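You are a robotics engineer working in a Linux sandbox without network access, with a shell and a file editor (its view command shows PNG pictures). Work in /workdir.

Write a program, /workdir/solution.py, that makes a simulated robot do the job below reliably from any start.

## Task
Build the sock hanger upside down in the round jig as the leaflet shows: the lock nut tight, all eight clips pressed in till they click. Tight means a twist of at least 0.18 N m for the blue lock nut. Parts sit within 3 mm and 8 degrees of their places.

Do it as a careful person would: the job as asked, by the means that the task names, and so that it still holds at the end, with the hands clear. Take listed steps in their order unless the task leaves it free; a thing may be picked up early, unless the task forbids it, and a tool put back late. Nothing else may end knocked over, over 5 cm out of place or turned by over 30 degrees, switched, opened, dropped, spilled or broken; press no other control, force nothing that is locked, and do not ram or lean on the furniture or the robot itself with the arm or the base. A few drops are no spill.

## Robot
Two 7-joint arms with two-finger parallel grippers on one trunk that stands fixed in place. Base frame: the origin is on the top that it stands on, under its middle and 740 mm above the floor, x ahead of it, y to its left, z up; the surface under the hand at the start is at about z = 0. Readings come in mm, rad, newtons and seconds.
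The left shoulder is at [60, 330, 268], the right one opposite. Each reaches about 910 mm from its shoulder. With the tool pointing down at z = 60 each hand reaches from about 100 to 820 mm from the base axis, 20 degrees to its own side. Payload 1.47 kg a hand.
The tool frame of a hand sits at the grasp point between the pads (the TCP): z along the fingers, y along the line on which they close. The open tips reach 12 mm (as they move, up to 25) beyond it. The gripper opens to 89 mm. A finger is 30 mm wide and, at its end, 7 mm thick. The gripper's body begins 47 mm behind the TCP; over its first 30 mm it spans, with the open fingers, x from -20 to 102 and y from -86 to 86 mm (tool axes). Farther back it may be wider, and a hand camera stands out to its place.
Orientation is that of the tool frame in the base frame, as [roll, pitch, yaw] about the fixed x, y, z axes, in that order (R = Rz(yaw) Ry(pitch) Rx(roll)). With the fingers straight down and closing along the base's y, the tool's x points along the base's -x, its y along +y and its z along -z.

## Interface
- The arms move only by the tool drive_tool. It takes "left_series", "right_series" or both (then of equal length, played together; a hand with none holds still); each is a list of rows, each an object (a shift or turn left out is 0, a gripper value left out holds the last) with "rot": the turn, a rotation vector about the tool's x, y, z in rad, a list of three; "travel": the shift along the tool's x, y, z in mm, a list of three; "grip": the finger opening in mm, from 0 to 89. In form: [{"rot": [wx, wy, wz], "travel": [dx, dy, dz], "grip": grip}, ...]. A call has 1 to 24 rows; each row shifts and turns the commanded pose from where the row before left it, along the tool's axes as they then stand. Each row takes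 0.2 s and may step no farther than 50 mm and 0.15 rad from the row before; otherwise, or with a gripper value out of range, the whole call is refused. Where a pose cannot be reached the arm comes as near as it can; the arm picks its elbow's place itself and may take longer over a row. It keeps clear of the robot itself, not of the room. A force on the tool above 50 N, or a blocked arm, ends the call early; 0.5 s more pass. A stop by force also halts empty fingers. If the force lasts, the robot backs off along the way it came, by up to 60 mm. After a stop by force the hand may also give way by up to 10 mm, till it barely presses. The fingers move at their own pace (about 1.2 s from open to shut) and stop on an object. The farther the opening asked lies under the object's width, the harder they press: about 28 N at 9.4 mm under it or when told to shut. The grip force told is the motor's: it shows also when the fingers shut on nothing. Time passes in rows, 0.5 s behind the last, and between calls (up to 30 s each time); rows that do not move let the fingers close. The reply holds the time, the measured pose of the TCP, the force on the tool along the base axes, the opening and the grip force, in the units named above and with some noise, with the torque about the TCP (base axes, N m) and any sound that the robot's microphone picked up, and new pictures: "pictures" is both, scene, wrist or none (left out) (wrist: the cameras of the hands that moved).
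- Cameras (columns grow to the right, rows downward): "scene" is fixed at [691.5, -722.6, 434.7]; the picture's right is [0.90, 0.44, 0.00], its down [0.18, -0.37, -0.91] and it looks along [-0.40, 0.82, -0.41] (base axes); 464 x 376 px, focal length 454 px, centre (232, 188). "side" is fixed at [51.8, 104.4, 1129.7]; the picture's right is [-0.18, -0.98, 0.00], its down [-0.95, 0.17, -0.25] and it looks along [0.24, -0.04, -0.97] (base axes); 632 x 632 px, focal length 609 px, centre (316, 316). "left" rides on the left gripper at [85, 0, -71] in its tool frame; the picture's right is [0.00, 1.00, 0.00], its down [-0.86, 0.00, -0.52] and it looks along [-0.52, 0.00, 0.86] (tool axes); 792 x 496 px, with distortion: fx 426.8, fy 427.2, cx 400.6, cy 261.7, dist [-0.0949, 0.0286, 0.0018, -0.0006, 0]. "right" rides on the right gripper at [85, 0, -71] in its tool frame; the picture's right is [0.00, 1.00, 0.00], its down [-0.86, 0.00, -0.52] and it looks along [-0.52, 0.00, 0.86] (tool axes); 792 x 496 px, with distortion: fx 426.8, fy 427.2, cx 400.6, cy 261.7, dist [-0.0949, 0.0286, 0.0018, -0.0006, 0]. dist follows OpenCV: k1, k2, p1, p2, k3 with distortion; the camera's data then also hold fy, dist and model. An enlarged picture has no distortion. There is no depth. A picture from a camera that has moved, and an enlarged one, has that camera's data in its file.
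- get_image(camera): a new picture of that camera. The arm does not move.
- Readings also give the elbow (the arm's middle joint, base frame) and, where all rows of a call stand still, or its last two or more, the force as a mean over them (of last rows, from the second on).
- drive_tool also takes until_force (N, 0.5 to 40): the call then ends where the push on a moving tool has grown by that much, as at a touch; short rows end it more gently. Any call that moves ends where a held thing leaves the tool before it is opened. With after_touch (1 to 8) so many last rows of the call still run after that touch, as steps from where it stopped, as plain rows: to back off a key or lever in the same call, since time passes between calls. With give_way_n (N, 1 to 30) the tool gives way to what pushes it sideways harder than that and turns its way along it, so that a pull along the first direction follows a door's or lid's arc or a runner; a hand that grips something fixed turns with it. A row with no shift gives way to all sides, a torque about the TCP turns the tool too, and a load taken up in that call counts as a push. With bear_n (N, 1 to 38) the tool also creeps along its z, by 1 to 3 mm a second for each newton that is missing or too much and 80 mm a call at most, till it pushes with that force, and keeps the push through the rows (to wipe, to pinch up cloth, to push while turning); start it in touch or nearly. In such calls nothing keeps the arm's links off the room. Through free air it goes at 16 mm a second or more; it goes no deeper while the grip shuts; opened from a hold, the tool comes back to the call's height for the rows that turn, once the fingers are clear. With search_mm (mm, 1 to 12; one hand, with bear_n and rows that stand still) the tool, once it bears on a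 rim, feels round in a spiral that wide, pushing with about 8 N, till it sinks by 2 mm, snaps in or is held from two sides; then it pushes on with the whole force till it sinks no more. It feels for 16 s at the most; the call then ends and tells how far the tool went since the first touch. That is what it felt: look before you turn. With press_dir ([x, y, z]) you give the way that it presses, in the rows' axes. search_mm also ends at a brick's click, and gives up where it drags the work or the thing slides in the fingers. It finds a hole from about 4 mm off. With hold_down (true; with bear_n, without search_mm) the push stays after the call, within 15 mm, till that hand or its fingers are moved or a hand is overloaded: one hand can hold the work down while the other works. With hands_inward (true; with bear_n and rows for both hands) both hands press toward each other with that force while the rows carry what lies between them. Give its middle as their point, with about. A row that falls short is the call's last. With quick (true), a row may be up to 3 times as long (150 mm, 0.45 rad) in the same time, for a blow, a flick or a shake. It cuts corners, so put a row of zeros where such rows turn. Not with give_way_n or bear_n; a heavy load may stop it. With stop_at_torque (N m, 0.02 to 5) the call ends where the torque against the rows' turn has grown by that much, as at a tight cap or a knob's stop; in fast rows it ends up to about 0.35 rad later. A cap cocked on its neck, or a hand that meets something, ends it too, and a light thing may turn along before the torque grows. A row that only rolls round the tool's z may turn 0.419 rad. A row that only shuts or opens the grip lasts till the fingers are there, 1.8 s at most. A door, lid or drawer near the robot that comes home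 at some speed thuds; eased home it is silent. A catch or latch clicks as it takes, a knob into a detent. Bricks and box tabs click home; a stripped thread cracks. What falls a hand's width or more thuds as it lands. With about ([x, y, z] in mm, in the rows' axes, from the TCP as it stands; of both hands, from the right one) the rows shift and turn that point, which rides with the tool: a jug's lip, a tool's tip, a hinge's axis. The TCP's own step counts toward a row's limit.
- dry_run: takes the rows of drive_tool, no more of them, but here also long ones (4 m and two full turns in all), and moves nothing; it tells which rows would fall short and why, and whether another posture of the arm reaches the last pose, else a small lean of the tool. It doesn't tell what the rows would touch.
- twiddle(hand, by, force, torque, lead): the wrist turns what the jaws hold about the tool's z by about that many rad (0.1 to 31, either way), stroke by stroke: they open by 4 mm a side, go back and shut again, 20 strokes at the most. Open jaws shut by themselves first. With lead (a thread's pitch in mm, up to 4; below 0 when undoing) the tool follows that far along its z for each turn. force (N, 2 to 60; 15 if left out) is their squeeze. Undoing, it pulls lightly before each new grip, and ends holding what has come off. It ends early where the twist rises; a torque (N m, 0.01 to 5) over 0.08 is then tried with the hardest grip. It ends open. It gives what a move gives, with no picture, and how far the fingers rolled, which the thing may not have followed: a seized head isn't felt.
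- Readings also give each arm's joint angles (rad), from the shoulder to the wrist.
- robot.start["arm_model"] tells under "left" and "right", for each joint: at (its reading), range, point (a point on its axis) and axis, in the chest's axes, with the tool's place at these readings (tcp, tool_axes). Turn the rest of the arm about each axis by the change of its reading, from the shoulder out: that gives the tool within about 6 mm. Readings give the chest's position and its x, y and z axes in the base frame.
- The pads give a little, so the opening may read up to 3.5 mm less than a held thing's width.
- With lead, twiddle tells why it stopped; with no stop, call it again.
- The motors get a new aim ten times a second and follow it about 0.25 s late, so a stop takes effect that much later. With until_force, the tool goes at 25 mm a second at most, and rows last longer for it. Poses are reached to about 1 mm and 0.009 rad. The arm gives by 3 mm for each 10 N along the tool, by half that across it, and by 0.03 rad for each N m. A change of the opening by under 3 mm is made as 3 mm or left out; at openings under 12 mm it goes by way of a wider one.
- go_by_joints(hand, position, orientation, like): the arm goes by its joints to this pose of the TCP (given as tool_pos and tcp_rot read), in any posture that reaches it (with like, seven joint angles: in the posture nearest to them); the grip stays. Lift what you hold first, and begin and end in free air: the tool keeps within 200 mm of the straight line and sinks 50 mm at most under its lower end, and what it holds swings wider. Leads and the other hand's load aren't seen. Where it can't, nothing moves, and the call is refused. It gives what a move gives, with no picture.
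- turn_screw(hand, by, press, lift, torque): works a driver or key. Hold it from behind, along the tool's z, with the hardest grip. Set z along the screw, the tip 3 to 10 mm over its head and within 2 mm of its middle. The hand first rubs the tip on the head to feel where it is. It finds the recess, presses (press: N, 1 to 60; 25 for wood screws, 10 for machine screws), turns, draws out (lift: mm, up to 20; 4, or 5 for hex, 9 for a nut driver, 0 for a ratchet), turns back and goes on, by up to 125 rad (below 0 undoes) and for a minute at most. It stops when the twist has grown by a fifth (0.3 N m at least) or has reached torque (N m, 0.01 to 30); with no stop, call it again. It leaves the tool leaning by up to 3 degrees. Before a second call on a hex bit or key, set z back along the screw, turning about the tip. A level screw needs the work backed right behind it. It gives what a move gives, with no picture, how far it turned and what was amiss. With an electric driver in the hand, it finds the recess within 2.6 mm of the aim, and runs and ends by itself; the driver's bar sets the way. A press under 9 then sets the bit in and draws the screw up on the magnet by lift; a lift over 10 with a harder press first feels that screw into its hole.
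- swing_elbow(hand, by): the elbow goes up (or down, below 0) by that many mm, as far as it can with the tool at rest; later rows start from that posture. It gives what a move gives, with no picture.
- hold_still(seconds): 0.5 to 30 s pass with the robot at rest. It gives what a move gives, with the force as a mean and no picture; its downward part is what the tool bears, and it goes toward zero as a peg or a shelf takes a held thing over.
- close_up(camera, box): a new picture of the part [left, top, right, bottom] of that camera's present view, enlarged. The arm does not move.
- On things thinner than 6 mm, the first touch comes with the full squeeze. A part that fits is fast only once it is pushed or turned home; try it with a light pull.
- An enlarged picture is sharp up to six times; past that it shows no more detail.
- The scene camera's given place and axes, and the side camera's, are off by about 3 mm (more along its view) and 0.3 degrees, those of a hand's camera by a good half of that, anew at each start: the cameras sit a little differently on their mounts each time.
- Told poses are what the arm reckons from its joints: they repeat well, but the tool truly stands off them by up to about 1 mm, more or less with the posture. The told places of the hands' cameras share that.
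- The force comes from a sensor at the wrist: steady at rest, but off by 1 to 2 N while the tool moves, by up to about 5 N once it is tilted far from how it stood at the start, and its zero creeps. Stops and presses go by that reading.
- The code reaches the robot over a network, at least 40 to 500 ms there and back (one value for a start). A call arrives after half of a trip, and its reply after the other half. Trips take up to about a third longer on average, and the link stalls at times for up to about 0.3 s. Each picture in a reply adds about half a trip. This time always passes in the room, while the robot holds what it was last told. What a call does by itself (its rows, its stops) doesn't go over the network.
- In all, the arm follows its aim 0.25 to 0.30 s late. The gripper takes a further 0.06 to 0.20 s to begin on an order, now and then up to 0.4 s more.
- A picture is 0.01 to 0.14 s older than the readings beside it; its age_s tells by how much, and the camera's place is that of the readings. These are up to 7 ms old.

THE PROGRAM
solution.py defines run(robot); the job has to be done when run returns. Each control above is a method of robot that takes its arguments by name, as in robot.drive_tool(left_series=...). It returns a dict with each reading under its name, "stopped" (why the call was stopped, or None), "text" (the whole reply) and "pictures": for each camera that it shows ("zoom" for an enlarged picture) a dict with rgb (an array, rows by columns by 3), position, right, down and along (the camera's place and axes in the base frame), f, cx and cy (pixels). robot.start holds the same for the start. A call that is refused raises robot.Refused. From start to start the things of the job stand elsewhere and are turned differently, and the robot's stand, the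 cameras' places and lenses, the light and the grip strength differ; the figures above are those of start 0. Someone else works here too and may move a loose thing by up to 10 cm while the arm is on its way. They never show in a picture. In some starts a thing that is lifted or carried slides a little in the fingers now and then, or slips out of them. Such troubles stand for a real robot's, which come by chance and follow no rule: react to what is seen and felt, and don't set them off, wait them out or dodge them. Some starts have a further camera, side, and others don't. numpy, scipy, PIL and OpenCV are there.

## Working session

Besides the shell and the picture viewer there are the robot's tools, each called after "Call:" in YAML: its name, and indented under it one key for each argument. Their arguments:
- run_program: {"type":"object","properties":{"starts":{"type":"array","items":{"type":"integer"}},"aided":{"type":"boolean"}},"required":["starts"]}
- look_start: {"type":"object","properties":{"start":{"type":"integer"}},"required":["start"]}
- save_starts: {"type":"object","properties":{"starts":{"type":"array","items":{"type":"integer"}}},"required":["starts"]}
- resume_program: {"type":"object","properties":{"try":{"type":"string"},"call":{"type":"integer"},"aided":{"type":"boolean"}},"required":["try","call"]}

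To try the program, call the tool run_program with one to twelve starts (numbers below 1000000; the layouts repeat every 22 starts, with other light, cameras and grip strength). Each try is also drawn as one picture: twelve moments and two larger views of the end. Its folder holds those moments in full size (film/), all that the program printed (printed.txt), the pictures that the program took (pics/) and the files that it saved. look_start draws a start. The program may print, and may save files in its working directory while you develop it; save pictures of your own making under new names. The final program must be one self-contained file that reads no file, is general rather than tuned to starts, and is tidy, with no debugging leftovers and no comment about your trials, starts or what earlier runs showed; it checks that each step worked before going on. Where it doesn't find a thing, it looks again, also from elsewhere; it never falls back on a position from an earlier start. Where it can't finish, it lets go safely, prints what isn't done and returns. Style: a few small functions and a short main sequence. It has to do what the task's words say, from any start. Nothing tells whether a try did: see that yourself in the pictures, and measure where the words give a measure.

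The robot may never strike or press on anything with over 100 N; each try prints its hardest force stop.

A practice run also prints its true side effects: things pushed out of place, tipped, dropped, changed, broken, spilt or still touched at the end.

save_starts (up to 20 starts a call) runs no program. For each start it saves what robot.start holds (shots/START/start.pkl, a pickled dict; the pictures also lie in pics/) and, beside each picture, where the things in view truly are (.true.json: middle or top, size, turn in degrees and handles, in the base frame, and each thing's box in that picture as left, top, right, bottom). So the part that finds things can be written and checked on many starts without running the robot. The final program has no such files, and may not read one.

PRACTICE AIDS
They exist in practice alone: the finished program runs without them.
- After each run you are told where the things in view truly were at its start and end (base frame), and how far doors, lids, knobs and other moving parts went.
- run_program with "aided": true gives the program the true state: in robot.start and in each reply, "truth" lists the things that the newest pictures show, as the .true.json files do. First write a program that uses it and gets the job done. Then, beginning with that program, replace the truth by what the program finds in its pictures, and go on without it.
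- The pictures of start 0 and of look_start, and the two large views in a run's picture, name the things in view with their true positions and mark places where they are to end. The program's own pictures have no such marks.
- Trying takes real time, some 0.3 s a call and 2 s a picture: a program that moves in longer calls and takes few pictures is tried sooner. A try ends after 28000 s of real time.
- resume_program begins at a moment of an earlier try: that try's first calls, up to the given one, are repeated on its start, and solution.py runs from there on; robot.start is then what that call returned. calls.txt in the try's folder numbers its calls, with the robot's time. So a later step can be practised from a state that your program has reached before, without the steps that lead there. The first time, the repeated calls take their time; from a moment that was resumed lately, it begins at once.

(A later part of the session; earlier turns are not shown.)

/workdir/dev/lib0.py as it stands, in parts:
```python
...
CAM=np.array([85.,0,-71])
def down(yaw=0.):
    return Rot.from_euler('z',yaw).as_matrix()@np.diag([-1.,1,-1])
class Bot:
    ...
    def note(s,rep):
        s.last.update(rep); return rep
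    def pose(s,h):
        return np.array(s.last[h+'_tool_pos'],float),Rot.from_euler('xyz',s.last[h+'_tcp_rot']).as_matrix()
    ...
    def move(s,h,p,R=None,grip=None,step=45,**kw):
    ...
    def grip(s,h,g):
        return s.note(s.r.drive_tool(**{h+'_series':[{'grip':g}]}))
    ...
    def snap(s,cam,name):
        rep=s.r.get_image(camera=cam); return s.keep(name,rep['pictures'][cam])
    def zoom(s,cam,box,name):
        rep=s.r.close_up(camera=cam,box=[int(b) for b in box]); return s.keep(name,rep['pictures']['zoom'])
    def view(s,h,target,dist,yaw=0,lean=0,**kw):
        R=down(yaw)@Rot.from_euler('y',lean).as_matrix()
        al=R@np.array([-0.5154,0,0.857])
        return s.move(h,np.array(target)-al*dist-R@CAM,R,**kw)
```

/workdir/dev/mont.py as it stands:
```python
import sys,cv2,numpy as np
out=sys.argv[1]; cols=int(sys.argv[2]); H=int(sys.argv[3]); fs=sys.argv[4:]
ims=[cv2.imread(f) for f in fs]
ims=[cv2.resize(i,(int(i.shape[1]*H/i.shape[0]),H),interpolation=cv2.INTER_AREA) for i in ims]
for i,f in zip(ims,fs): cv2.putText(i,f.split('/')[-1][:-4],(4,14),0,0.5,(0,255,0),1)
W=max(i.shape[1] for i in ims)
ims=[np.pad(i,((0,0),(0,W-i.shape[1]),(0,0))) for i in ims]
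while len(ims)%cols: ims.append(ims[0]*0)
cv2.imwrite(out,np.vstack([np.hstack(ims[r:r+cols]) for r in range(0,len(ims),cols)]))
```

```bash
cd /workdir; cat > dev/e3.py <<'E'
def run(robot):
    b=Bot(robot)
    def show(h,t):
        l=b.last; print(t,l['time_s'],l[h+'_tool_pos'],l[h+'_tcp_rot'],l[h+'_ft_force'],l[h+'_gripper_width'],l[h+'_grasp_force'],l['stopped'])
    def d(h,rows,**k):
        return b.note(robot.drive_tool(**{h+'_series':rows},**k))
    def zoomat(h,P,half,name):
        p=robot.get_image(camera=h)['pictures'][h] if 0 else None
        pos,R=b.pose(h); c=pos+R@CAM; v=R.T@(np.array(P)-c)
        z=v@[-0.5154,0,0.857]; u=400+427*v[1]/z; w=262+427*(v@[-0.857,0,-0.5154])/z; k=half*427/z
        b.zoom(h,[max(0,u-k*1.59),max(0,w-k),min(792,u+k*1.59),min(496,w+k)],name)
    b.move('left',[330,350,250])
    # multi-view of hub, hook and clips with the right hand
    for nm,P,half,views in [('hub',[468,-280,10],38,[(0,0,160),(-1.5,0,160),(0.3,0.5,190),(-1.2,-0.4,170)]),
                    ('hook',[496,-138,72],40,[(0,0,170),(-1.2,0,170),(0.3,0.5,190),(0.3,-0.45,200)]),
                    ('clip',[256,-205,35],32,[(0,0,170),(-0.92,-0.4,200),(-2.49,-0.4,200),(-1.5,0.5,190)])]:
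        p,R=b.pose('right'); b.move('right',[p[0],p[1],230],down(-0.5)); b.move('right',[P[0]-20,P[1],230])
        for i,(yaw,lean,dist) in enumerate(views):
            b.view('right',P,dist,yaw,lean); zoomat('right',P,half,'%s%d'%(nm,i))
    p,R=b.pose('right'); b.move('right',[p[0],p[1],230],down(-0.5)); b.move('right',[350,-300,250])
    for nm,P,half,views in [('nut',[455,200,10],35,[(0,0,170),(1.5,0,210),(0.8,0.5,220),(0.2,-0.3,200)]),
                    ('orange',[477,446,8],36,[(0.45,0,160),(2.0,0,160),(0.45,0.5,190),(0.45,-0.5,190)]),
                    ('teal',[281,300,8],46,[(-0.2,0,160),(1.4,0,180),(-0.2,0.5,190)]),
                    ('rest',[345,165,68],28,[(0,0,160),(1.5,0,160),(0,0.5,190),(0,-0.5,190),(1.57,-0.5,190)])]:
        p,R=b.pose('left'); b.move('left',[p[0],p[1],230],down(0.5)); b.move('left',[P[0]-20,P[1],230])
        for i,(yaw,lean,dist) in enumerate(views):
            b.view('left',P,dist,yaw,lean); zoomat('left',P,half,'%s%d'%(nm,i))
    # pick the nut, show it to the right camera
    p,R=b.pose('left'); b.move('left',[p[0],p[1],230],down(0.5))
    b.move('left',[330,350,250],down(0))
    # hook
    yaw=np.radians(-67+90-90)
    b.move('right',[496,-138,160],down(yaw),grip=30)
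    b.move('right',[496,-138,97],down(yaw),step=20); b.snap('right','hookpre')
    b.grip('right',0); show('right','hook'); b.snap('right','hookgrip')
    b.move('right',[496,-138,200],step=15); show('right','hook up');b.snap('right','hookup')
    b.move('right',[400,-50,250],down(np.radians(-90)))
    P=[400,-50,225]
    b.view('left',P,230,np.radians(-90+360)*0,-0.9)
    b.move('left',[330,350,250],down(0)) if 0 else None
E
python3 - <<'E'
s=open('/workdir/dev/e3.py').read()
i=s.index("    P=[400,-50,225]")
s=s[:i]+'''    b.move('right',[400,-50,250],down(np.radians(0)))
    P=np.array([400,-50,225.])
    R=down(np.radians(90))@Rot.from_euler('y',0.0).as_matrix()
    # left camera looks level along -y
    al=np.array([0,-1.,0]); dn=np.array([0,0,-1.]); rt=np.cross(dn,al)
    M=np.array([[0,1,0],[-0.857,0,-0.5154],[-0.5154,0,0.857]])
    R=np.array([rt,dn,al]).T@M
    print(robot.dry_run(left_series=[{'rot':Rot.from_matrix(b.pose('left')[1].T@R).as_rotvec().tolist(),'travel':(b.pose('left')[1].T@(P-al*260-R@CAM-b.pose('left')[0])).tolist()}])['text'])
    try:
        b.note(robot.go_by_joints(hand='left',position=(P-al*260-R@CAM).tolist(),orientation=Rot.from_matrix(R).as_euler('xyz').tolist()))
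    except robot.Refused as e: print(e)
    zoomat('left',P,55,'hookside0')
    b.move('right',[400,-50,250],down(np.radians(-90)))
    zoomat('left',P,55,'hookside1'); show('right','side1')
    b.snap('right','hookheld')
    b.move('right',[496,-138,200],down(yaw))
    b.move('right',[496,-138,103],step=10)
    d('right',[{'travel':[0,0,2]}]*6,until_force=4); show('right','hook back')
    b.grip('right',30)
    b.move('right',[496,-138,200])
    # clip
    yaw=np.radians(-53)
    C=np.array([256.5,-205,0])
    b.move('right',C+[0,0,200],down(yaw))
    b.move('right',C+[0,0,58],down(yaw),grip=26); b.snap('right','clippre')
    b.grip('right',0); show('right','clip')
    b.move('right',C+[0,0,130],step=10); b.snap('right','clipup')
    b.zoom('right',[300,250,500,400],'clipupz')
    b.move('right',[400,-50,250],down(0)); show('right','clipside0')
    zoomat('left',P,40,'clipside0')
    b.move('right',[400,-50,250],down(np.radians(-90))); show('right','clipside1')
    zoomat('left',P,40,'clipside1')
'''
open('/workdir/dev/e3.py','w').write(s)
E
cat dev/lib0.py dev/e3.py > solution.py; cd runs/003_start0; python3 ../../dev/mont.py /tmp/a.png 3 400 jlz0.png jlz1.png jl4.png jrz2.png fing0.png fing30.png
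```

```text
(no output)
```

View /tmp/a.png

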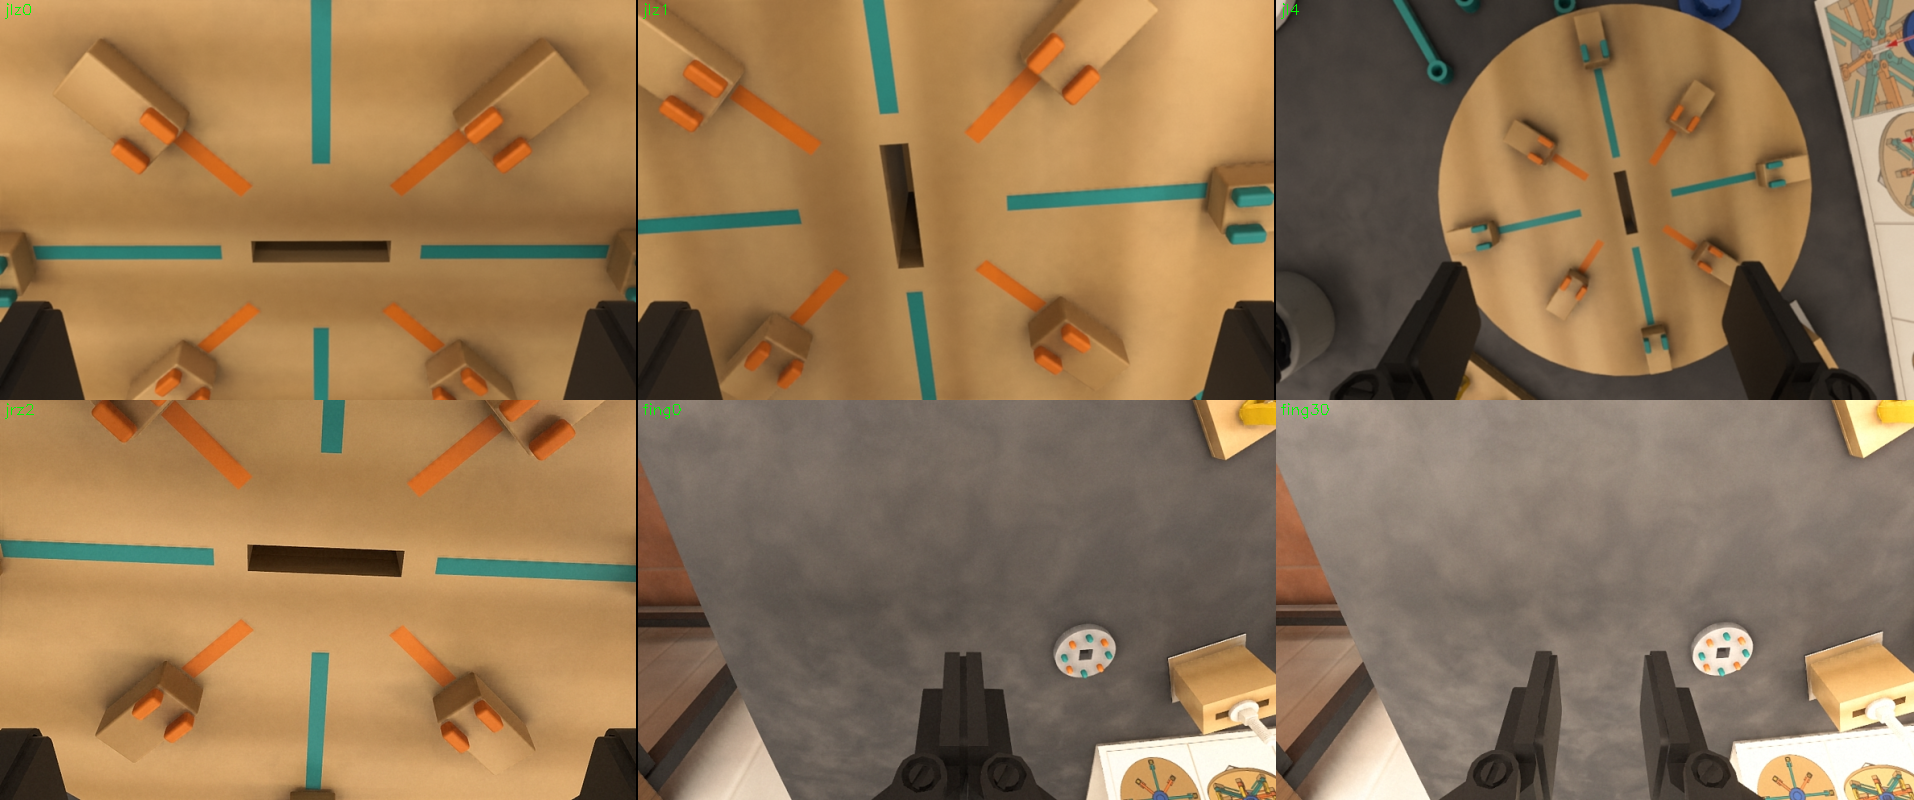

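Call:
run_program:
  starts: [0]

```text
start 0: the program crashed; ended at 121 s after 87 calls; force stops 0; side effects: sh hook is still touched; picture: runs/004_start0/film.png
truly, at the start (base frame, mm): white hanger hook middle [496.0, -138.0, 50.0], turned -67.0 degrees; grey pinned hub middle [468.0, -280.0, 9.0], turned -86.0 degrees; long teal arm middle [215.0, 243.0, 8.0], turned -73.0 degrees; short orange arm middle [116.0, 433.0, 8.0], turned -85.0 degrees; long teal arm middle [281.0, 300.0, 8.0], turned -102.0 degrees; short orange arm middle [253.0, 479.0, 8.0], turned -52.0 degrees; long teal arm middle [342.0, 274.0, 8.0], turned -79.0 degrees; short orange arm middle [333.0, 463.0, 8.0], turned -95.0 degrees; long teal arm middle [412.0, 315.0, 8.0], turned -66.0 degrees; short orange arm middle [477.0, 446.0, 8.0], turned -64.0 degrees; yellow swivel clip middle [133.0, -125.0, 31.0], turned -53.0 degrees; yellow swivel clip middle [161.0, -161.0, 31.0], turned -53.0 degrees; yellow swivel clip middle [188.0, -198.0, 31.0], turned -53.0 degrees; yellow swivel clip middle [216.0, -235.0, 31.0], turned -53.0 degrees; yellow swivel clip middle [174.0, -95.0, 31.0], turned -53.0 degrees; yellow swivel clip middle [201.0, -132.0, 31.0], turned -53.0 degrees
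truly, at the end (base frame, mm): white hanger hook middle [400.0, -49.0, 204.0], turned 0.0 degrees; grey pinned hub middle [468.0, -280.0, 9.0], turned -86.0 degrees; long teal arm middle [215.0, 243.0, 8.0], turned -73.0 degrees; short orange arm middle [116.0, 433.0, 8.0], turned -85.0 degrees; long teal arm middle [281.0, 300.0, 8.0], turned -102.0 degrees; short orange arm middle [253.0, 479.0, 8.0], turned -52.0 degrees; long teal arm middle [342.0, 274.0, 8.0], turned -79.0 degrees; short orange arm middle [333.0, 463.0, 8.0], turned -95.0 degrees; long teal arm middle [412.0, 315.0, 8.0], turned -66.0 degrees; short orange arm middle [477.0, 446.0, 8.0], turned -64.0 degrees; yellow swivel clip middle [133.0, -125.0, 31.0], turned -53.0 degrees; yellow swivel clip middle [161.0, -161.0, 31.0], turned -53.0 degrees; yellow swivel clip middle [188.0, -198.0, 31.0], turned -53.0 degrees; yellow swivel clip middle [216.0, -235.0, 31.0], turned -53.0 degrees; yellow swivel clip middle [174.0, -95.0, 31.0], turned -53.0 degrees; yellow swivel clip middle [201.0, -132.0, 31.0], turned -53.0 degrees
.4] [-0.004 -0.003  0.005] J [-2.149, 0.387, 2.656, 2.676, -0.241, 0.822, -0.934]
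left to [377.7 165.  154.8] err [ 0.5 -1.1 -0.6] [-0.     0.008 -0.006] J [-1.838, -0.187, 2.166, 2.115, 0.298, 1.428, -2.969]
left to [289.6 165.  142.4] err [-0.4  0.4 -0.1] [-0.    -0.006  0.003] J [-2.047, 0.88, 2.81, 3.063, -0.946, 0.799, -1.66]
left to [345.  109.6 142.4] err [-0.1 -0.4  0.1] [-0.001  0.005  0.001] J [-1.644, -0.059, 2.489, 2.246, -0.302, 1.25, -0.578]
left to [344.9 109.2 230. ] err [ 0.2  0.5 -0.2] [-0.    -0.003 -0.004] J [-1.632, 0.518, 2.398, 2.389, -0.374, 1.175, -1.662]
left to [330 350 250] err [-1.5 -0.4  0.9] [-0.004 -0.     0.006] J [-2.021, 1.19, 2.365, 2.525, -0.709, 1.648, -2.433]
right to [ 496 -138  160] err [-0.6  0.3  0.5] [-0.002  0.001  0.005] J [2.307, -0.377, -1.801, 2.107, -0.445, 0.995, -1.232]
right to [ 496 -138   97] err [-0.1  0.6 -0.1] [-0.     0.    -0.003] J [2.457, -0.494, -1.981, 2.157, -0.606, 0.871, -1.121]
hook 114.5 [495.8, -137.3, 96.7] [3.142, 0.0, 1.969] [0.4, -0.6, 0.5] 9.6 28.0 None
right to [ 496 -138  200] err [-0.3 -0.6  0.3] [-0.002 -0.001  0.   ] J [2.201, -0.316, -1.684, 2.051, -0.36, 1.082, -1.285]
hook up 116.6 [495.7, -138.6, 200.3] [3.142, 0.002, 1.969] [-0.1, -0.1, 0.0] 9.6 27.9 None
right to [400 -50 250] err [ 0.5 -0.9  0.5] [ 0.004 -0.002 -0.002] J [1.852, -0.257, -1.077, 2.094, -0.243, 1.178, -0.686]
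right to [400 -50 250] err [-0.7  0.9  0.2] [0.002 0.005 0.004] J [2.171, -0.52, -1.271, 2.068, -0.513, 1.283, -2.04]
every row is in reach
it found no way there; nothing moved
Traceback (most recent call last):
  File "solution.py", line 93, in run
    zoomat('left',P,55,'hookside0')
    ~~~~~~^^^^^^^^^^^^^^^^^^^^^^^^^
  File "solution.py", line 55, in zoomat
    b.zoom(h,[max(0,u-k*1.59),max(0,w-k),min(792,u+k*1.59),min(496,w+k)],name)
    ~~~~~~^^^^^^^^^^^^^^^^^^^^^^^^^^^^^^^^^^^^^^^^^^^^^^^^^^^^^^^^^^^^^^^^^^^^
  File "solution.py", line 40, in zoom
    rep=s.r.close_up(camera=cam,box=[int(b) for b in box]); return s.keep(name,rep['pictures']['zoom'])
Refused: -425 is not a number from 0 to 792
```

```bash
cd /workdir/runs/004_start0; grep -n "^left\|STOP" printed.txt | cut -c1-170 | sed 's/err.*J/J/'; python3 ../../dev/mont.py /tmp/a.png 4 310 hub?.png hook?.png clip?.png nut?.png;  python3 ../../dev/mont.py /tmp/b.png 4 310 orange?.png teal?.png rest?.png hookpre.png hookgrip.png hookup.png
```

```text
1:left to [330 350 250] J [0.689, -0.895, -0.572, 2.567, -0.442, 1.401, -2.754]
22:left to [329.7 349.8 230. ] J [0.559, -0.827, -0.51, 2.623, -0.382, 1.302, -2.339]
23:left to [435 200 230] J [0.824, -0.265, -0.454, 2.281, -0.129, 1.107, -2.206]
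24:left to [452.4 200.   84.7] J [0.85, 0.066, -0.527, 2.438, 0.051, 0.646, -2.857]
25:left to [453.4 176.8 119. ] J [0.86, 0.002, -0.49, 2.377, 0.003, 0.759, -1.271]
26:left to [476.9 222.6 126.8] J [0.644, 0.304, -0.627, 2.03, 0.555, 1.295, -2.609]
27:left to [409.  190.7 100.6] J [0.744, -0.211, -0.353, 2.738, -0.628, 0.419, -1.997]
28:left to [408.9 190.2 230. ] J [0.829, -0.34, -0.408, 2.351, -0.147, 1.112, -2.136]
29:left to [457 446 230] J [0.656, -0.29, -0.867, 2.222, -0.244, 1.126, -2.724]
30:left to [479.3 447.1  74.1] J [0.253, 0.164, -0.522, 2.365, 0.129, 0.637, -3.056]
31:left to [475.9 448.3  74.1] J [0.377, 0.171, -0.649, 2.37, 0.171, 0.644, -1.543]
32:left to [506.4 460.2  94.8] J [-0.26, 0.541, -0.07, 1.676, 0.099, 1.426, -3.063]
33:left to [427.1 421.9  82.4] J [-2.265, 0.386, 1.847, 2.758, -1.672, 0.354, -1.6]
34:left to [426.8 422.2 230. ] J [-2.157, 0.695, 2.119, 2.32, -0.607, 1.279, -2.372]
35:left to [261 300 230] J [-2.354, 1.161, 2.702, 2.768, -0.414, 1.499, -2.012]
36:left to [283.5 299.5  74.1] J [-2.47, 0.733, 2.428, 3.039, -0.634, 0.819, -2.773]
37:left to [279.7 292.3  91.3] J [-2.508, 0.799, 2.531, 3.037, -0.557, 0.885, -1.183]
38:left to [313.  293.5  94.8] J [-1.559, 0.443, 1.738, 2.513, -0.408, 1.274, -2.803]
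39:left to [313.  292.8 230. ] J [-2.251, 0.955, 2.567, 2.653, -0.471, 1.381, -2.005]
40:left to [325 165 230] J [-2.018, 0.627, 2.653, 2.525, -0.3, 1.203, -1.806]
41:left to [347.5 165.  134.1] J [-1.883, 0.436, 2.403, 2.651, -0.386, 0.857, -2.314]
42:left to [345.2 167.5 134.1] J [-2.149, 0.387, 2.656, 2.676, -0.241, 0.822, -0.934]
43:left to [377.7 165.  154.8] J [-1.838, -0.187, 2.166, 2.115, 0.298, 1.428, -2.969]
44:left to [289.6 165.  142.4] J [-2.047, 0.88, 2.81, 3.063, -0.946, 0.799, -1.66]
45:left to [345.  109.6 142.4] J [-1.644, -0.059, 2.489, 2.246, -0.302, 1.25, -0.578]
46:left to [344.9 109.2 230. ] J [-1.632, 0.518, 2.398, 2.389, -0.374, 1.175, -1.662]
47:left to [330 350 250] J [-2.021, 1.19, 2.365, 2.525, -0.709, 1.648, -2.433]
```

View /tmp/a.png

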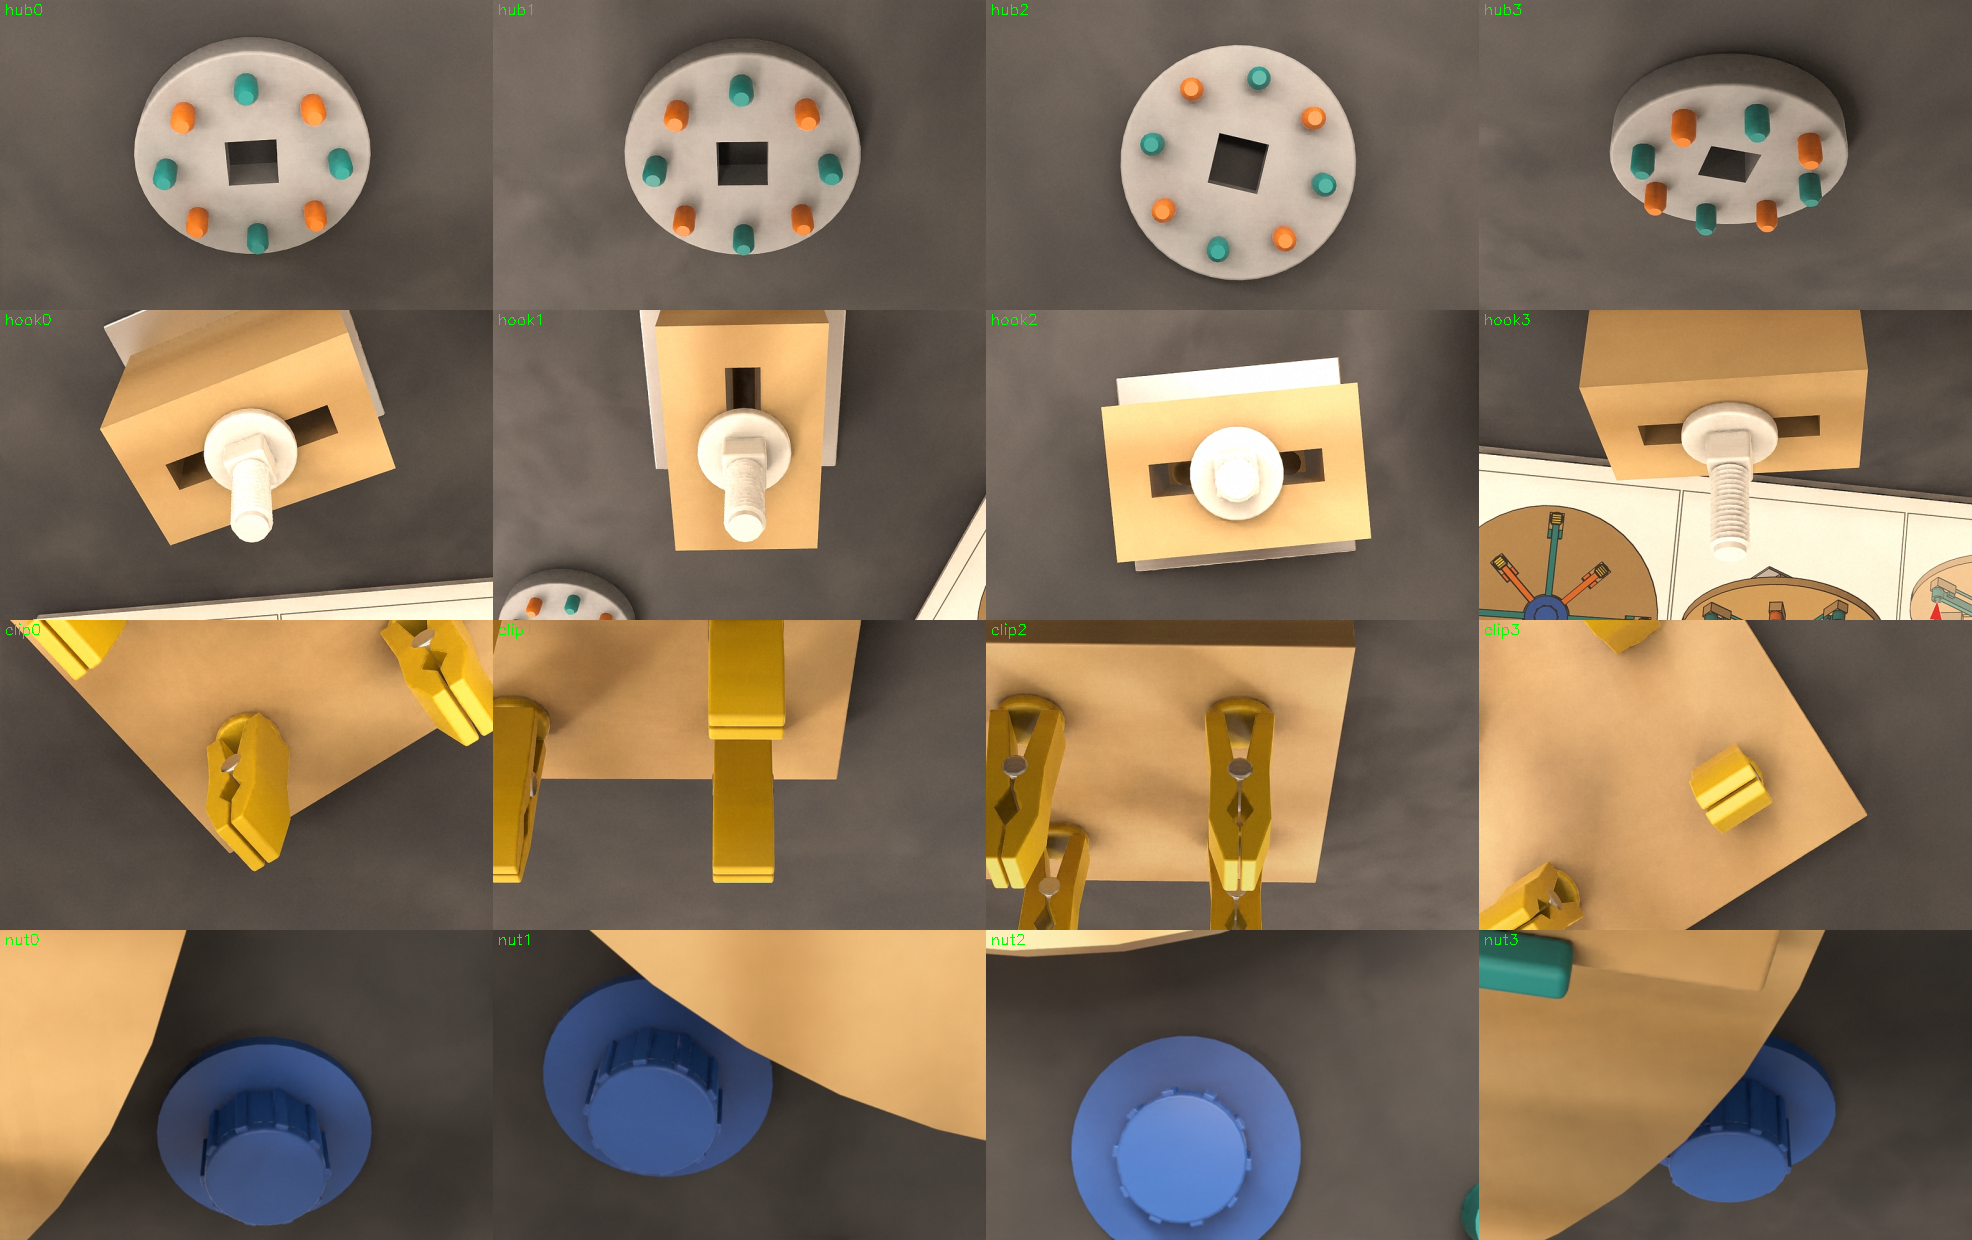

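View /tmp/b.png

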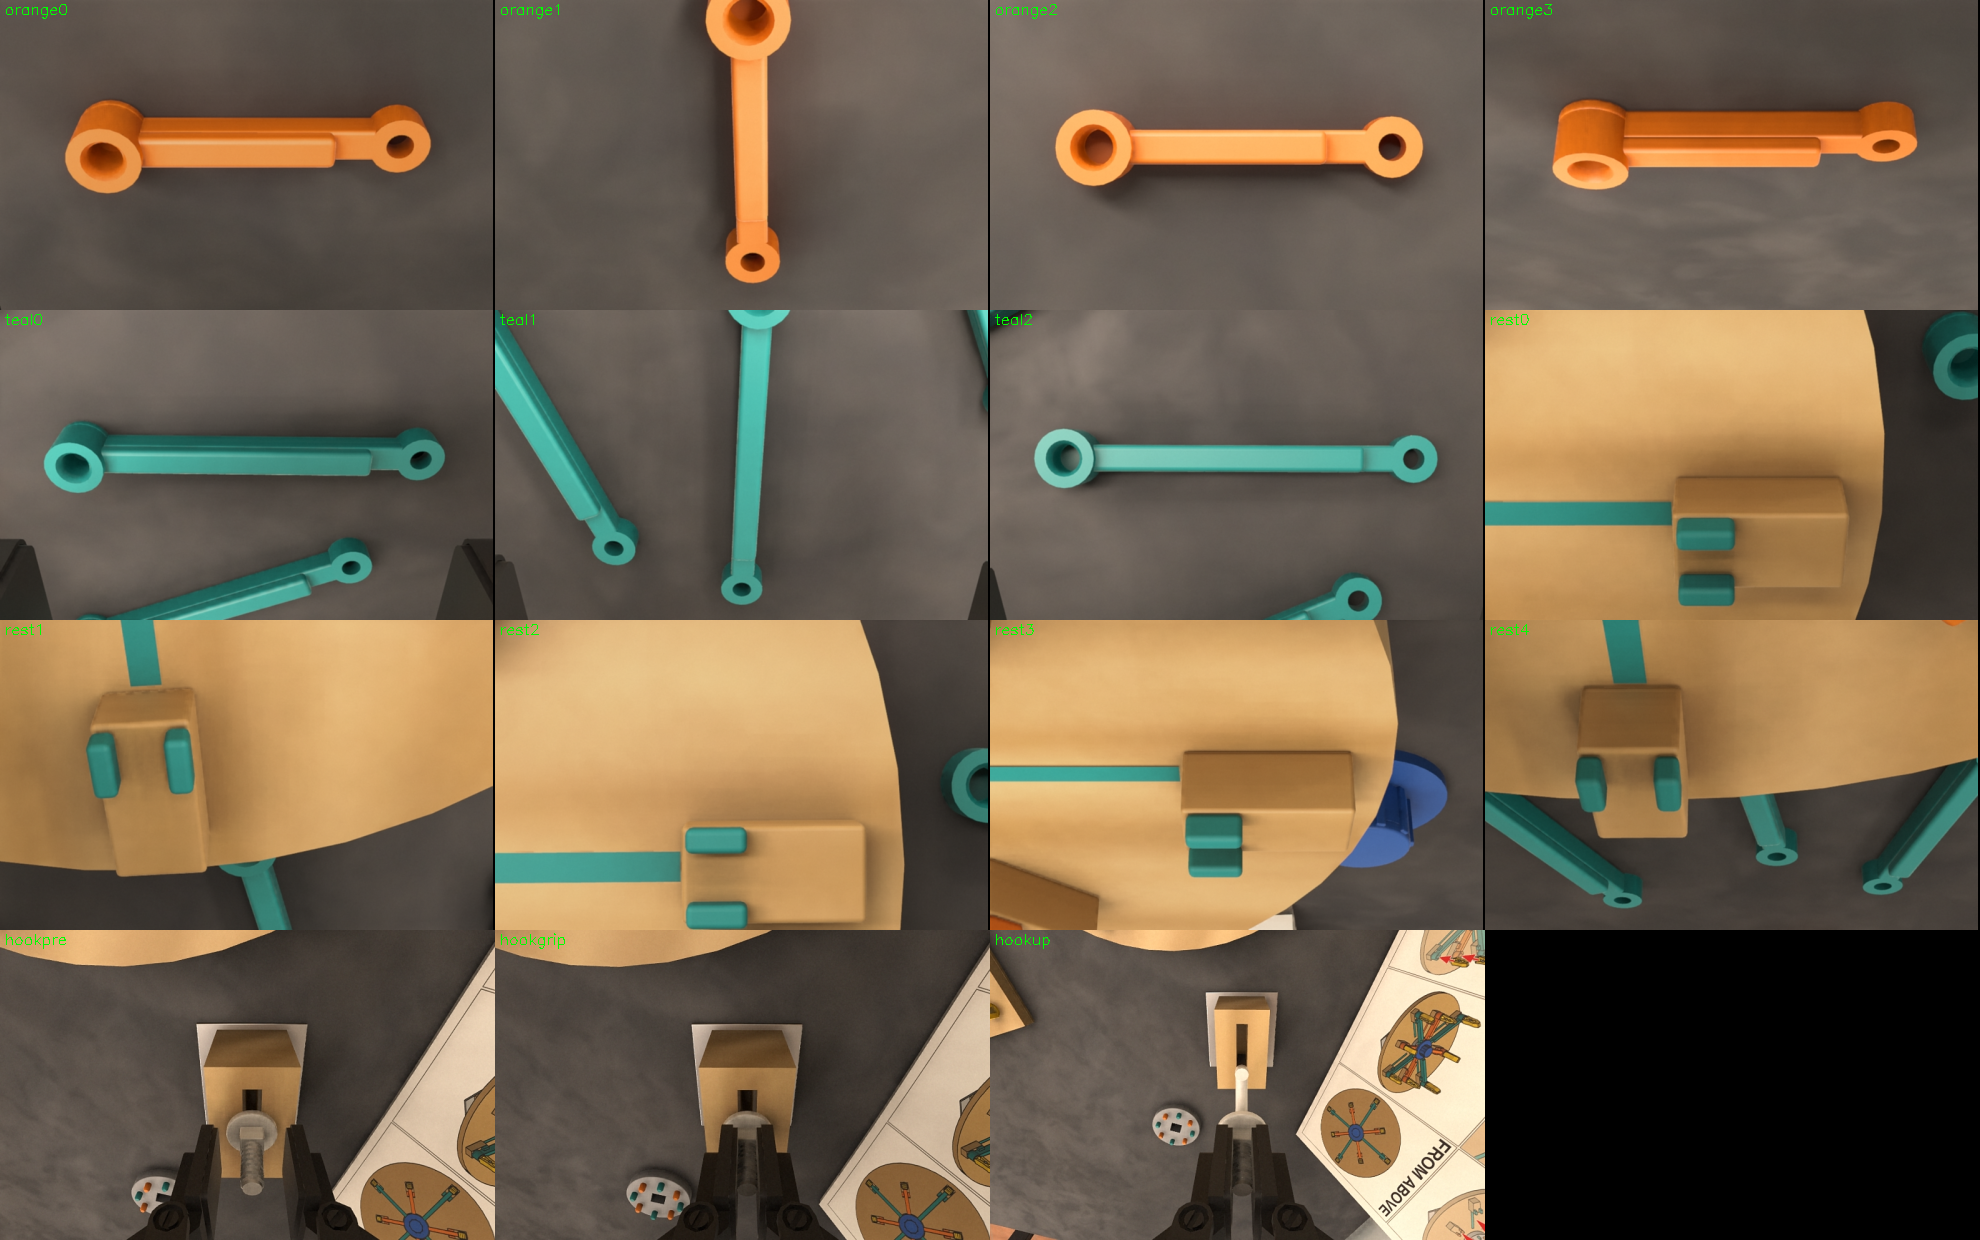

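```bash
cd /workdir; cat > dev/meas.py <<'E'
import numpy as np, cv2, pickle
from scipy.spatial.transform import Rotation as Rot
from scipy.optimize import least_squares
from scipy.ndimage import map_coordinates, gaussian_filter1d
np.set_printoptions(precision=3,suppress=True,linewidth=150)
class V:
    def __init__(s,p,err=None):
        if isinstance(p,str): p=pickle.load(open(p,'rb'))
        s.p=p; s.rgb=p['rgb'].astype(np.float32); s.C=np.array(p['position']); 
        s.M=Rot.from_matrix(np.array([p['right'],p['down'],p['along']])).as_matrix()
        s.err=np.zeros(6) if err is None else err
        r,g,b=s.rgb.transpose(2,0,1)
        s.ch={'lum':(r+g+b)/3,'teal':g-r,'orange':r-1.3*g,'or':r-b,'blue':b-r,'yellow':g-b-0.5*(r-g),'b':b}
    def proj(s,P,err=None):
        e=s.err if err is None else err
        q=((P-s.C)@s.M.T-e[:3])@Rot.from_rotvec(e[3:]).as_matrix()
        x,y=q[...,0]/q[...,2],q[...,1]/q[...,2]; p=s.p
        if 'dist' in p:
            k1,k2,p1,p2,k3=p['dist']; r=x*x+y*y; k=1+r*(k1+r*(k2+r*k3))
            x,y=x*k+2*p1*x*y+p2*(r+2*x*x),y*k+p1*(r+2*y*y)+2*p2*x*y
        return np.stack([p['f']*x+p['cx']-0.5,p.get('fy',p['f'])*y+p['cy']-0.5],-1)
def line(a,b,n=8):
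    a,b=np.array(a,float),np.array(b,float); t=np.linspace(.12,.88,n)[:,None]
    return a+t*(b-a),np.tile((b-a)/np.linalg.norm(b-a),(n,1))
def circ(c,r,n=32,a0=0,a1=2*np.pi):
    a=np.linspace(a0,a1,n,endpoint=False); u=np.c_[np.cos(a),np.sin(a),0*a]
    return np.array(c)+r*u,np.c_[-u[:,1],u[:,0],0*a]
def rect(x0,x1,y0,y1,z,sides=(0,1,2,3),n=8):
    c=[(x0,y0,z),(x1,y0,z),(x1,y1,z),(x0,y1,z)]
    L=[line(c[i],c[(i+1)%4],n) for i in sides]
    return np.vstack([l[0] for l in L]),np.vstack([l[1] for l in L])
def rz(a): return Rot.from_euler('z',a).as_matrix()
def place(cur,o,a): return cur[0]@rz(a).T+o,cur[1]@rz(a).T
def search(v,P,T,ch,sign,reach,err=None,thr=3):
    u=v.proj(P,err); t=v.proj(P+T*.1,err)-u; t/=np.linalg.norm(t,axis=1)[:,None]; n=np.c_[-t[:,1],t[:,0]]
    s=np.arange(-reach-3,reach+3.01,.5); q=u[:,None]+n[:,None]*s[None,:,None]
    prof=sum(map_coordinates(v.ch[ch],[q[...,1]+k*t[:,1:],q[...,0]+k*t[:,:1]],order=1,mode='nearest') for k in(-1,0,1))/3
    g=gaussian_filter1d(prof,2,axis=1,order=1)*2
    g=np.abs(g) if sign==0 else -g*sign
    i=np.argmax(g[:,6:-6],1)+6; k=np.arange(len(u)); a,b,c=g[k,i-1],g[k,i],g[k,i+1]
    ok=(b>thr)&(b>=a)&(b>=c)&(u>4).all(1)&(u[:,0]<v.rgb.shape[1]-4)&(u[:,1]<v.rgb.shape[0]-4)
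    off=s[i]+.25*(a-c)/np.minimum(a-2*b+c,-1e-6)
    return ok,u+n*off[:,None],n
def fit(views,model,x0,reaches=(15,8,4,3),errf=None,prior=None,draw=None,thr=3):
    keys=list(x0); x=np.array([x0[k] for k in keys],float)
    D=lambda x:dict(zip(keys,x))
    E=lambda d,i:None if errf is None else errf(d,i)
    for reach in reaches:
        obs=[[search(v,*cur,ch,sg,reach,E(D(x),i),thr) for cur,ch,sg in model(D(x),v)] for i,v in enumerate(views)]
        def res(x,split=False):
            d=D(x); out=[]
            for i,v in enumerate(views):
                out.append(np.concatenate([((v.proj(cur[0],E(d,i))-t)*n).sum(1)[ok] for (cur,_,_),(ok,t,n) in zip(model(d,v),obs[i])]))
            if split: return out
            if prior: out.append(prior(d))
            return np.concatenate(out)
        x=least_squares(res,x,loss='soft_l1',f_scale=max(.5,reach/6),x_scale='jac').x
    print('mad',np.array([np.median(np.abs(r)) for r in res(x,True)]),[len(r) for r in res(x,True)])
    if draw:
        ims=[]
        for i,v in enumerate(views):
            im=v.p['rgb'][:,:,::-1].copy()
            for (cur,_,_),(ok,t,n) in zip(model(D(x),v),obs[i]):
                for u,o in zip(v.proj(cur[0],E(D(x),i)),ok): cv2.circle(im,tuple(np.int32(np.clip(u,-999,9999)*16)),16,(0,0,255) if o else (255,0,0),-1,16,4)
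            ims.append(im[:496])
        while len(ims)%2: ims.append(ims[0]*0)
        cv2.imwrite(draw,np.vstack([np.hstack(ims[r:r+2]) for r in range(0,min(len(ims),4),2)]))
    return D(x)
def show(d): print({k:round(float(v),4 if abs(v)<.1 else 2) for k,v in d.items()})
E
cat > /tmp/j.py <<'E'
import sys; sys.path.insert(0,'/workdir/dev')
from meas import *
for i in range(0,20,3):
    s=pickle.load(open(f'/workdir/shots/{i}/start.pkl','rb'))
    for h in ('left','right'):
        p=s['pictures'][h]; R=Rot.from_euler('xyz',s[h+'_tcp_rot']).as_matrix()
        print(i,h,R.T@(p['position']-s[h+'_tool_pos']),R.T@p['along'],R.T@p['right'],p['f'],p['fy'],p['cx'],p['cy'],p['dist'],p['rgb'].shape)
d='/workdir/runs/003_start0/'
names=['jlz0','jlz1','jrz0','jrz1','jlz2','jlz3','jrz2','jrz3']+['j%s%d'%(h,i) for h in 'lr' for i in range(6)]
views=[V(d+n+'.pkl') for n in names]
def model(d,v):
    o=np.array([d['x'],d['y'],d['z']]); out=[]
    for k in range(8):
        r0=d['r0'] if k%2==0 else d['r0o']
        out.append((place(rect(r0,85 if k%2==0 else 52,-d['w'],d['w'],0,(0,2,3),6),o,d['a']+k*np.pi/4),'orange' if k%2 else 'teal',1))
    out.append((place(rect(-d['sw'],d['sw'],-d['sl'],d['sl'],0),o,d['a']),'lum',-1))
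    return out
x0=dict(x=355,y=51,z=52,a=0,r0=33,r0o=33,w=2.5,sw=4.5,sl=24)
for h in 'lr':
    for j in range(6): x0[h+str(j)]=0
errf=lambda d,i:np.array([d[names[i][1]+str(j)] for j in range(6)])
pr=lambda d:np.array([d[h+str(j)]/(2 if j<3 else .004) for h in 'lr' for j in range(6)])
r=fit(views,model,x0,(30,20,10,5,3),errf,pr,draw='/tmp/a.png'); show(r)
pickle.dump(r,open('/tmp/cal.pkl','wb'))
E
python3 /tmp/j.py
```

```text
0 left [ 85.499   0.665 -71.   ] [-0.515 -0.001  0.857] [0.    1.    0.001] 426.8 427.2 400.6 261.7 [-0.095  0.029  0.002 -0.001  0.   ] (496, 792, 3)
0 right [ 85.1    -0.646 -70.199] [-0.516  0.     0.857] [0.001 1.    0.001] 426.8 427.2 400.6 261.7 [-0.095  0.029  0.002 -0.001  0.   ] (496, 792, 3)
3 left [ 85.     -0.094 -71.   ] [-0.518  0.     0.855] [ 0.  1. -0.] 426.8 427.2 400.6 261.7 [-0.095  0.029  0.002 -0.001  0.   ] (496, 792, 3)
3 right [ 85.46    0.493 -69.871] [-0.518  0.     0.856] [0.001 1.    0.   ] 426.8 427.2 400.6 261.7 [-0.095  0.029  0.002 -0.001  0.   ] (496, 792, 3)
6 left [ 84.9     0.377 -70.9  ] [-0.517  0.     0.856] [ 0.  1. -0.] 426.8 427.2 400.6 261.7 [-0.095  0.029  0.002 -0.001  0.   ] (496, 792, 3)
6 right [ 85.301  -0.253 -70.   ] [-0.517  0.     0.856] [ 0.  1. -0.] 426.8 427.2 400.6 261.7 [-0.095  0.029  0.002 -0.001  0.   ] (496, 792, 3)
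9 left [ 85.8     0.122 -70.5  ] [-0.518 -0.     0.856] [-0.001  1.    -0.   ] 426.8 427.2 400.6 261.7 [-0.095  0.029  0.002 -0.001  0.   ] (496, 792, 3)
9 right [ 84.76   -0.294 -70.07 ] [-0.517 -0.     0.856] [-0.  1.  0.] 426.8 427.2 400.6 261.7 [-0.095  0.029  0.002 -0.001  0.   ] (496, 792, 3)
12 left [ 85.758  -0.007 -70.872] [-0.514  0.001  0.858] [-0.     1.    -0.001] 426.8 427.2 400.6 261.7 [-0.095  0.029  0.002 -0.001  0.   ] (496, 792, 3)
12 right [ 84.639  -0.446 -69.73 ] [-0.516  0.001  0.856] [ 0.     1.    -0.001] 426.8 427.2 400.6 261.7 [-0.095  0.029  0.002 -0.001  0.   ] (496, 792, 3)
15 left [ 85.399   0.549 -70.999] [-0.516 -0.     0.857] [0. 1. 0.] 426.8 427.2 400.6 261.7 [-0.095  0.029  0.002 -0.001  0.   ] (496, 792, 3)
15 right [ 85.3    -0.194 -69.8  ] [-0.517  0.     0.856] [0.001 1.    0.   ] 426.8 427.2 400.6 261.7 [-0.095  0.029  0.002 -0.001  0.   ] (496, 792, 3)
18 left [ 85.301  -0.606 -70.8  ] [-0.516 -0.     0.857] [0.001 1.    0.001] 426.8 427.2 400.6 261.7 [-0.095  0.029  0.002 -0.001  0.   ] (496, 792, 3)
18 right [ 84.5     0.022 -69.9  ] [-0.517 -0.     0.856] [0.    1.    0.001] 426.8 427.2 400.6 261.7 [-0.095  0.029  0.002 -0.001  0.   ] (496, 792, 3)
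mad [0.445 0.576 0.534 1.203 1.1   0.74  0.804 1.639 0.573 0.653 0.763 0.636 0.968 0.523 0.421 0.48  0.46  0.839 0.703 0.891] [135, 140, 121, 133, 120, 131, 136, 131, 148, 144, 148, 146, 148, 148, 148, 148, 129, 144, 146, 147]
{'x': 366.54, 'y': 49.92, 'z': 58.88, 'a': 0.017, 'r0': -5.11, 'r0o': 38.92, 'w': 3.35, 'sw': 5.12, 'sl': 26.97, 'l0': -0.97, 'l1': 2.86, 'l2': -33.02, 'l3': 0.0051, 'l4': -0.0017, 'l5': -0.0073, 'r1': 1.21, 'r2': -25.31, 'r3': 0.0135, 'r4': 0.0164, 'r5': -0.0176}
```

```bash
cd /workdir; cat > /tmp/j0.py <<'E'
import sys; sys.path.insert(0,'/workdir/dev')
from meas import *
d='/workdir/runs/003_start0/'
names=['jlz0','jlz1','jrz0','jrz1','jlz2','jlz3','jrz2','jrz3']
vs=[V(d+n+'.pkl') for n in names]; cs=[]
for v in vs:
    m=(v.ch['lum']<0.55*np.median(v.ch['lum']))&(v.ch['teal']<0)
    n,l,st,c=cv2.connectedComponentsWithStats(m.astype(np.uint8))
    k=min((i for i in range(1,n) if st[i,4]>1500),key=lambda i:np.hypot(*(c[i]-[396,280])));cs.append(c[k])
print(least_squares(lambda P:np.concatenate([v.proj(P)-c for v,c in zip(vs,cs)]),[350,50,50]).x)
E
python3 /tmp/j0.py
```

```text
[364.005  49.548  57.068]
```

```bash
cd /workdir; sed -i 's/^for i in range(0,20,3):/for i in []:/; s/x=355,y=51,z=52,a=0,r0=33,r0o=33,w=2.5,sw=4.5,sl=24/x=364,y=49.5,z=57,a=0,r0=34,r0o=34,w=3,sw=4.6,sl=24/; s/(30,20,10,5,3)/(12,8,5,3)/' /tmp/j.py; python3 /tmp/j.py
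```

```text
mad [0.447 0.575 0.536 1.2   1.103 0.743 0.804 1.641 0.573 0.653 0.763 0.636 0.968 0.523 0.421 0.482 0.461 0.837 0.704 0.891] [135, 140, 121, 133, 120, 131, 136, 131, 148, 144, 148, 146, 148, 148, 148, 148, 129, 144, 146, 147]
{'x': 366.54, 'y': 49.92, 'z': 58.88, 'a': 0.017, 'r0': -5.11, 'r0o': 38.92, 'w': 3.35, 'sw': 5.12, 'sl': 26.97, 'l0': -0.97, 'l1': 2.86, 'l2': -33.01, 'l3': 0.0051, 'l4': -0.0017, 'l5': -0.0074, 'r1': 1.21, 'r2': -25.3, 'r3': 0.0135, 'r4': 0.0164, 'r5': -0.0176}
```

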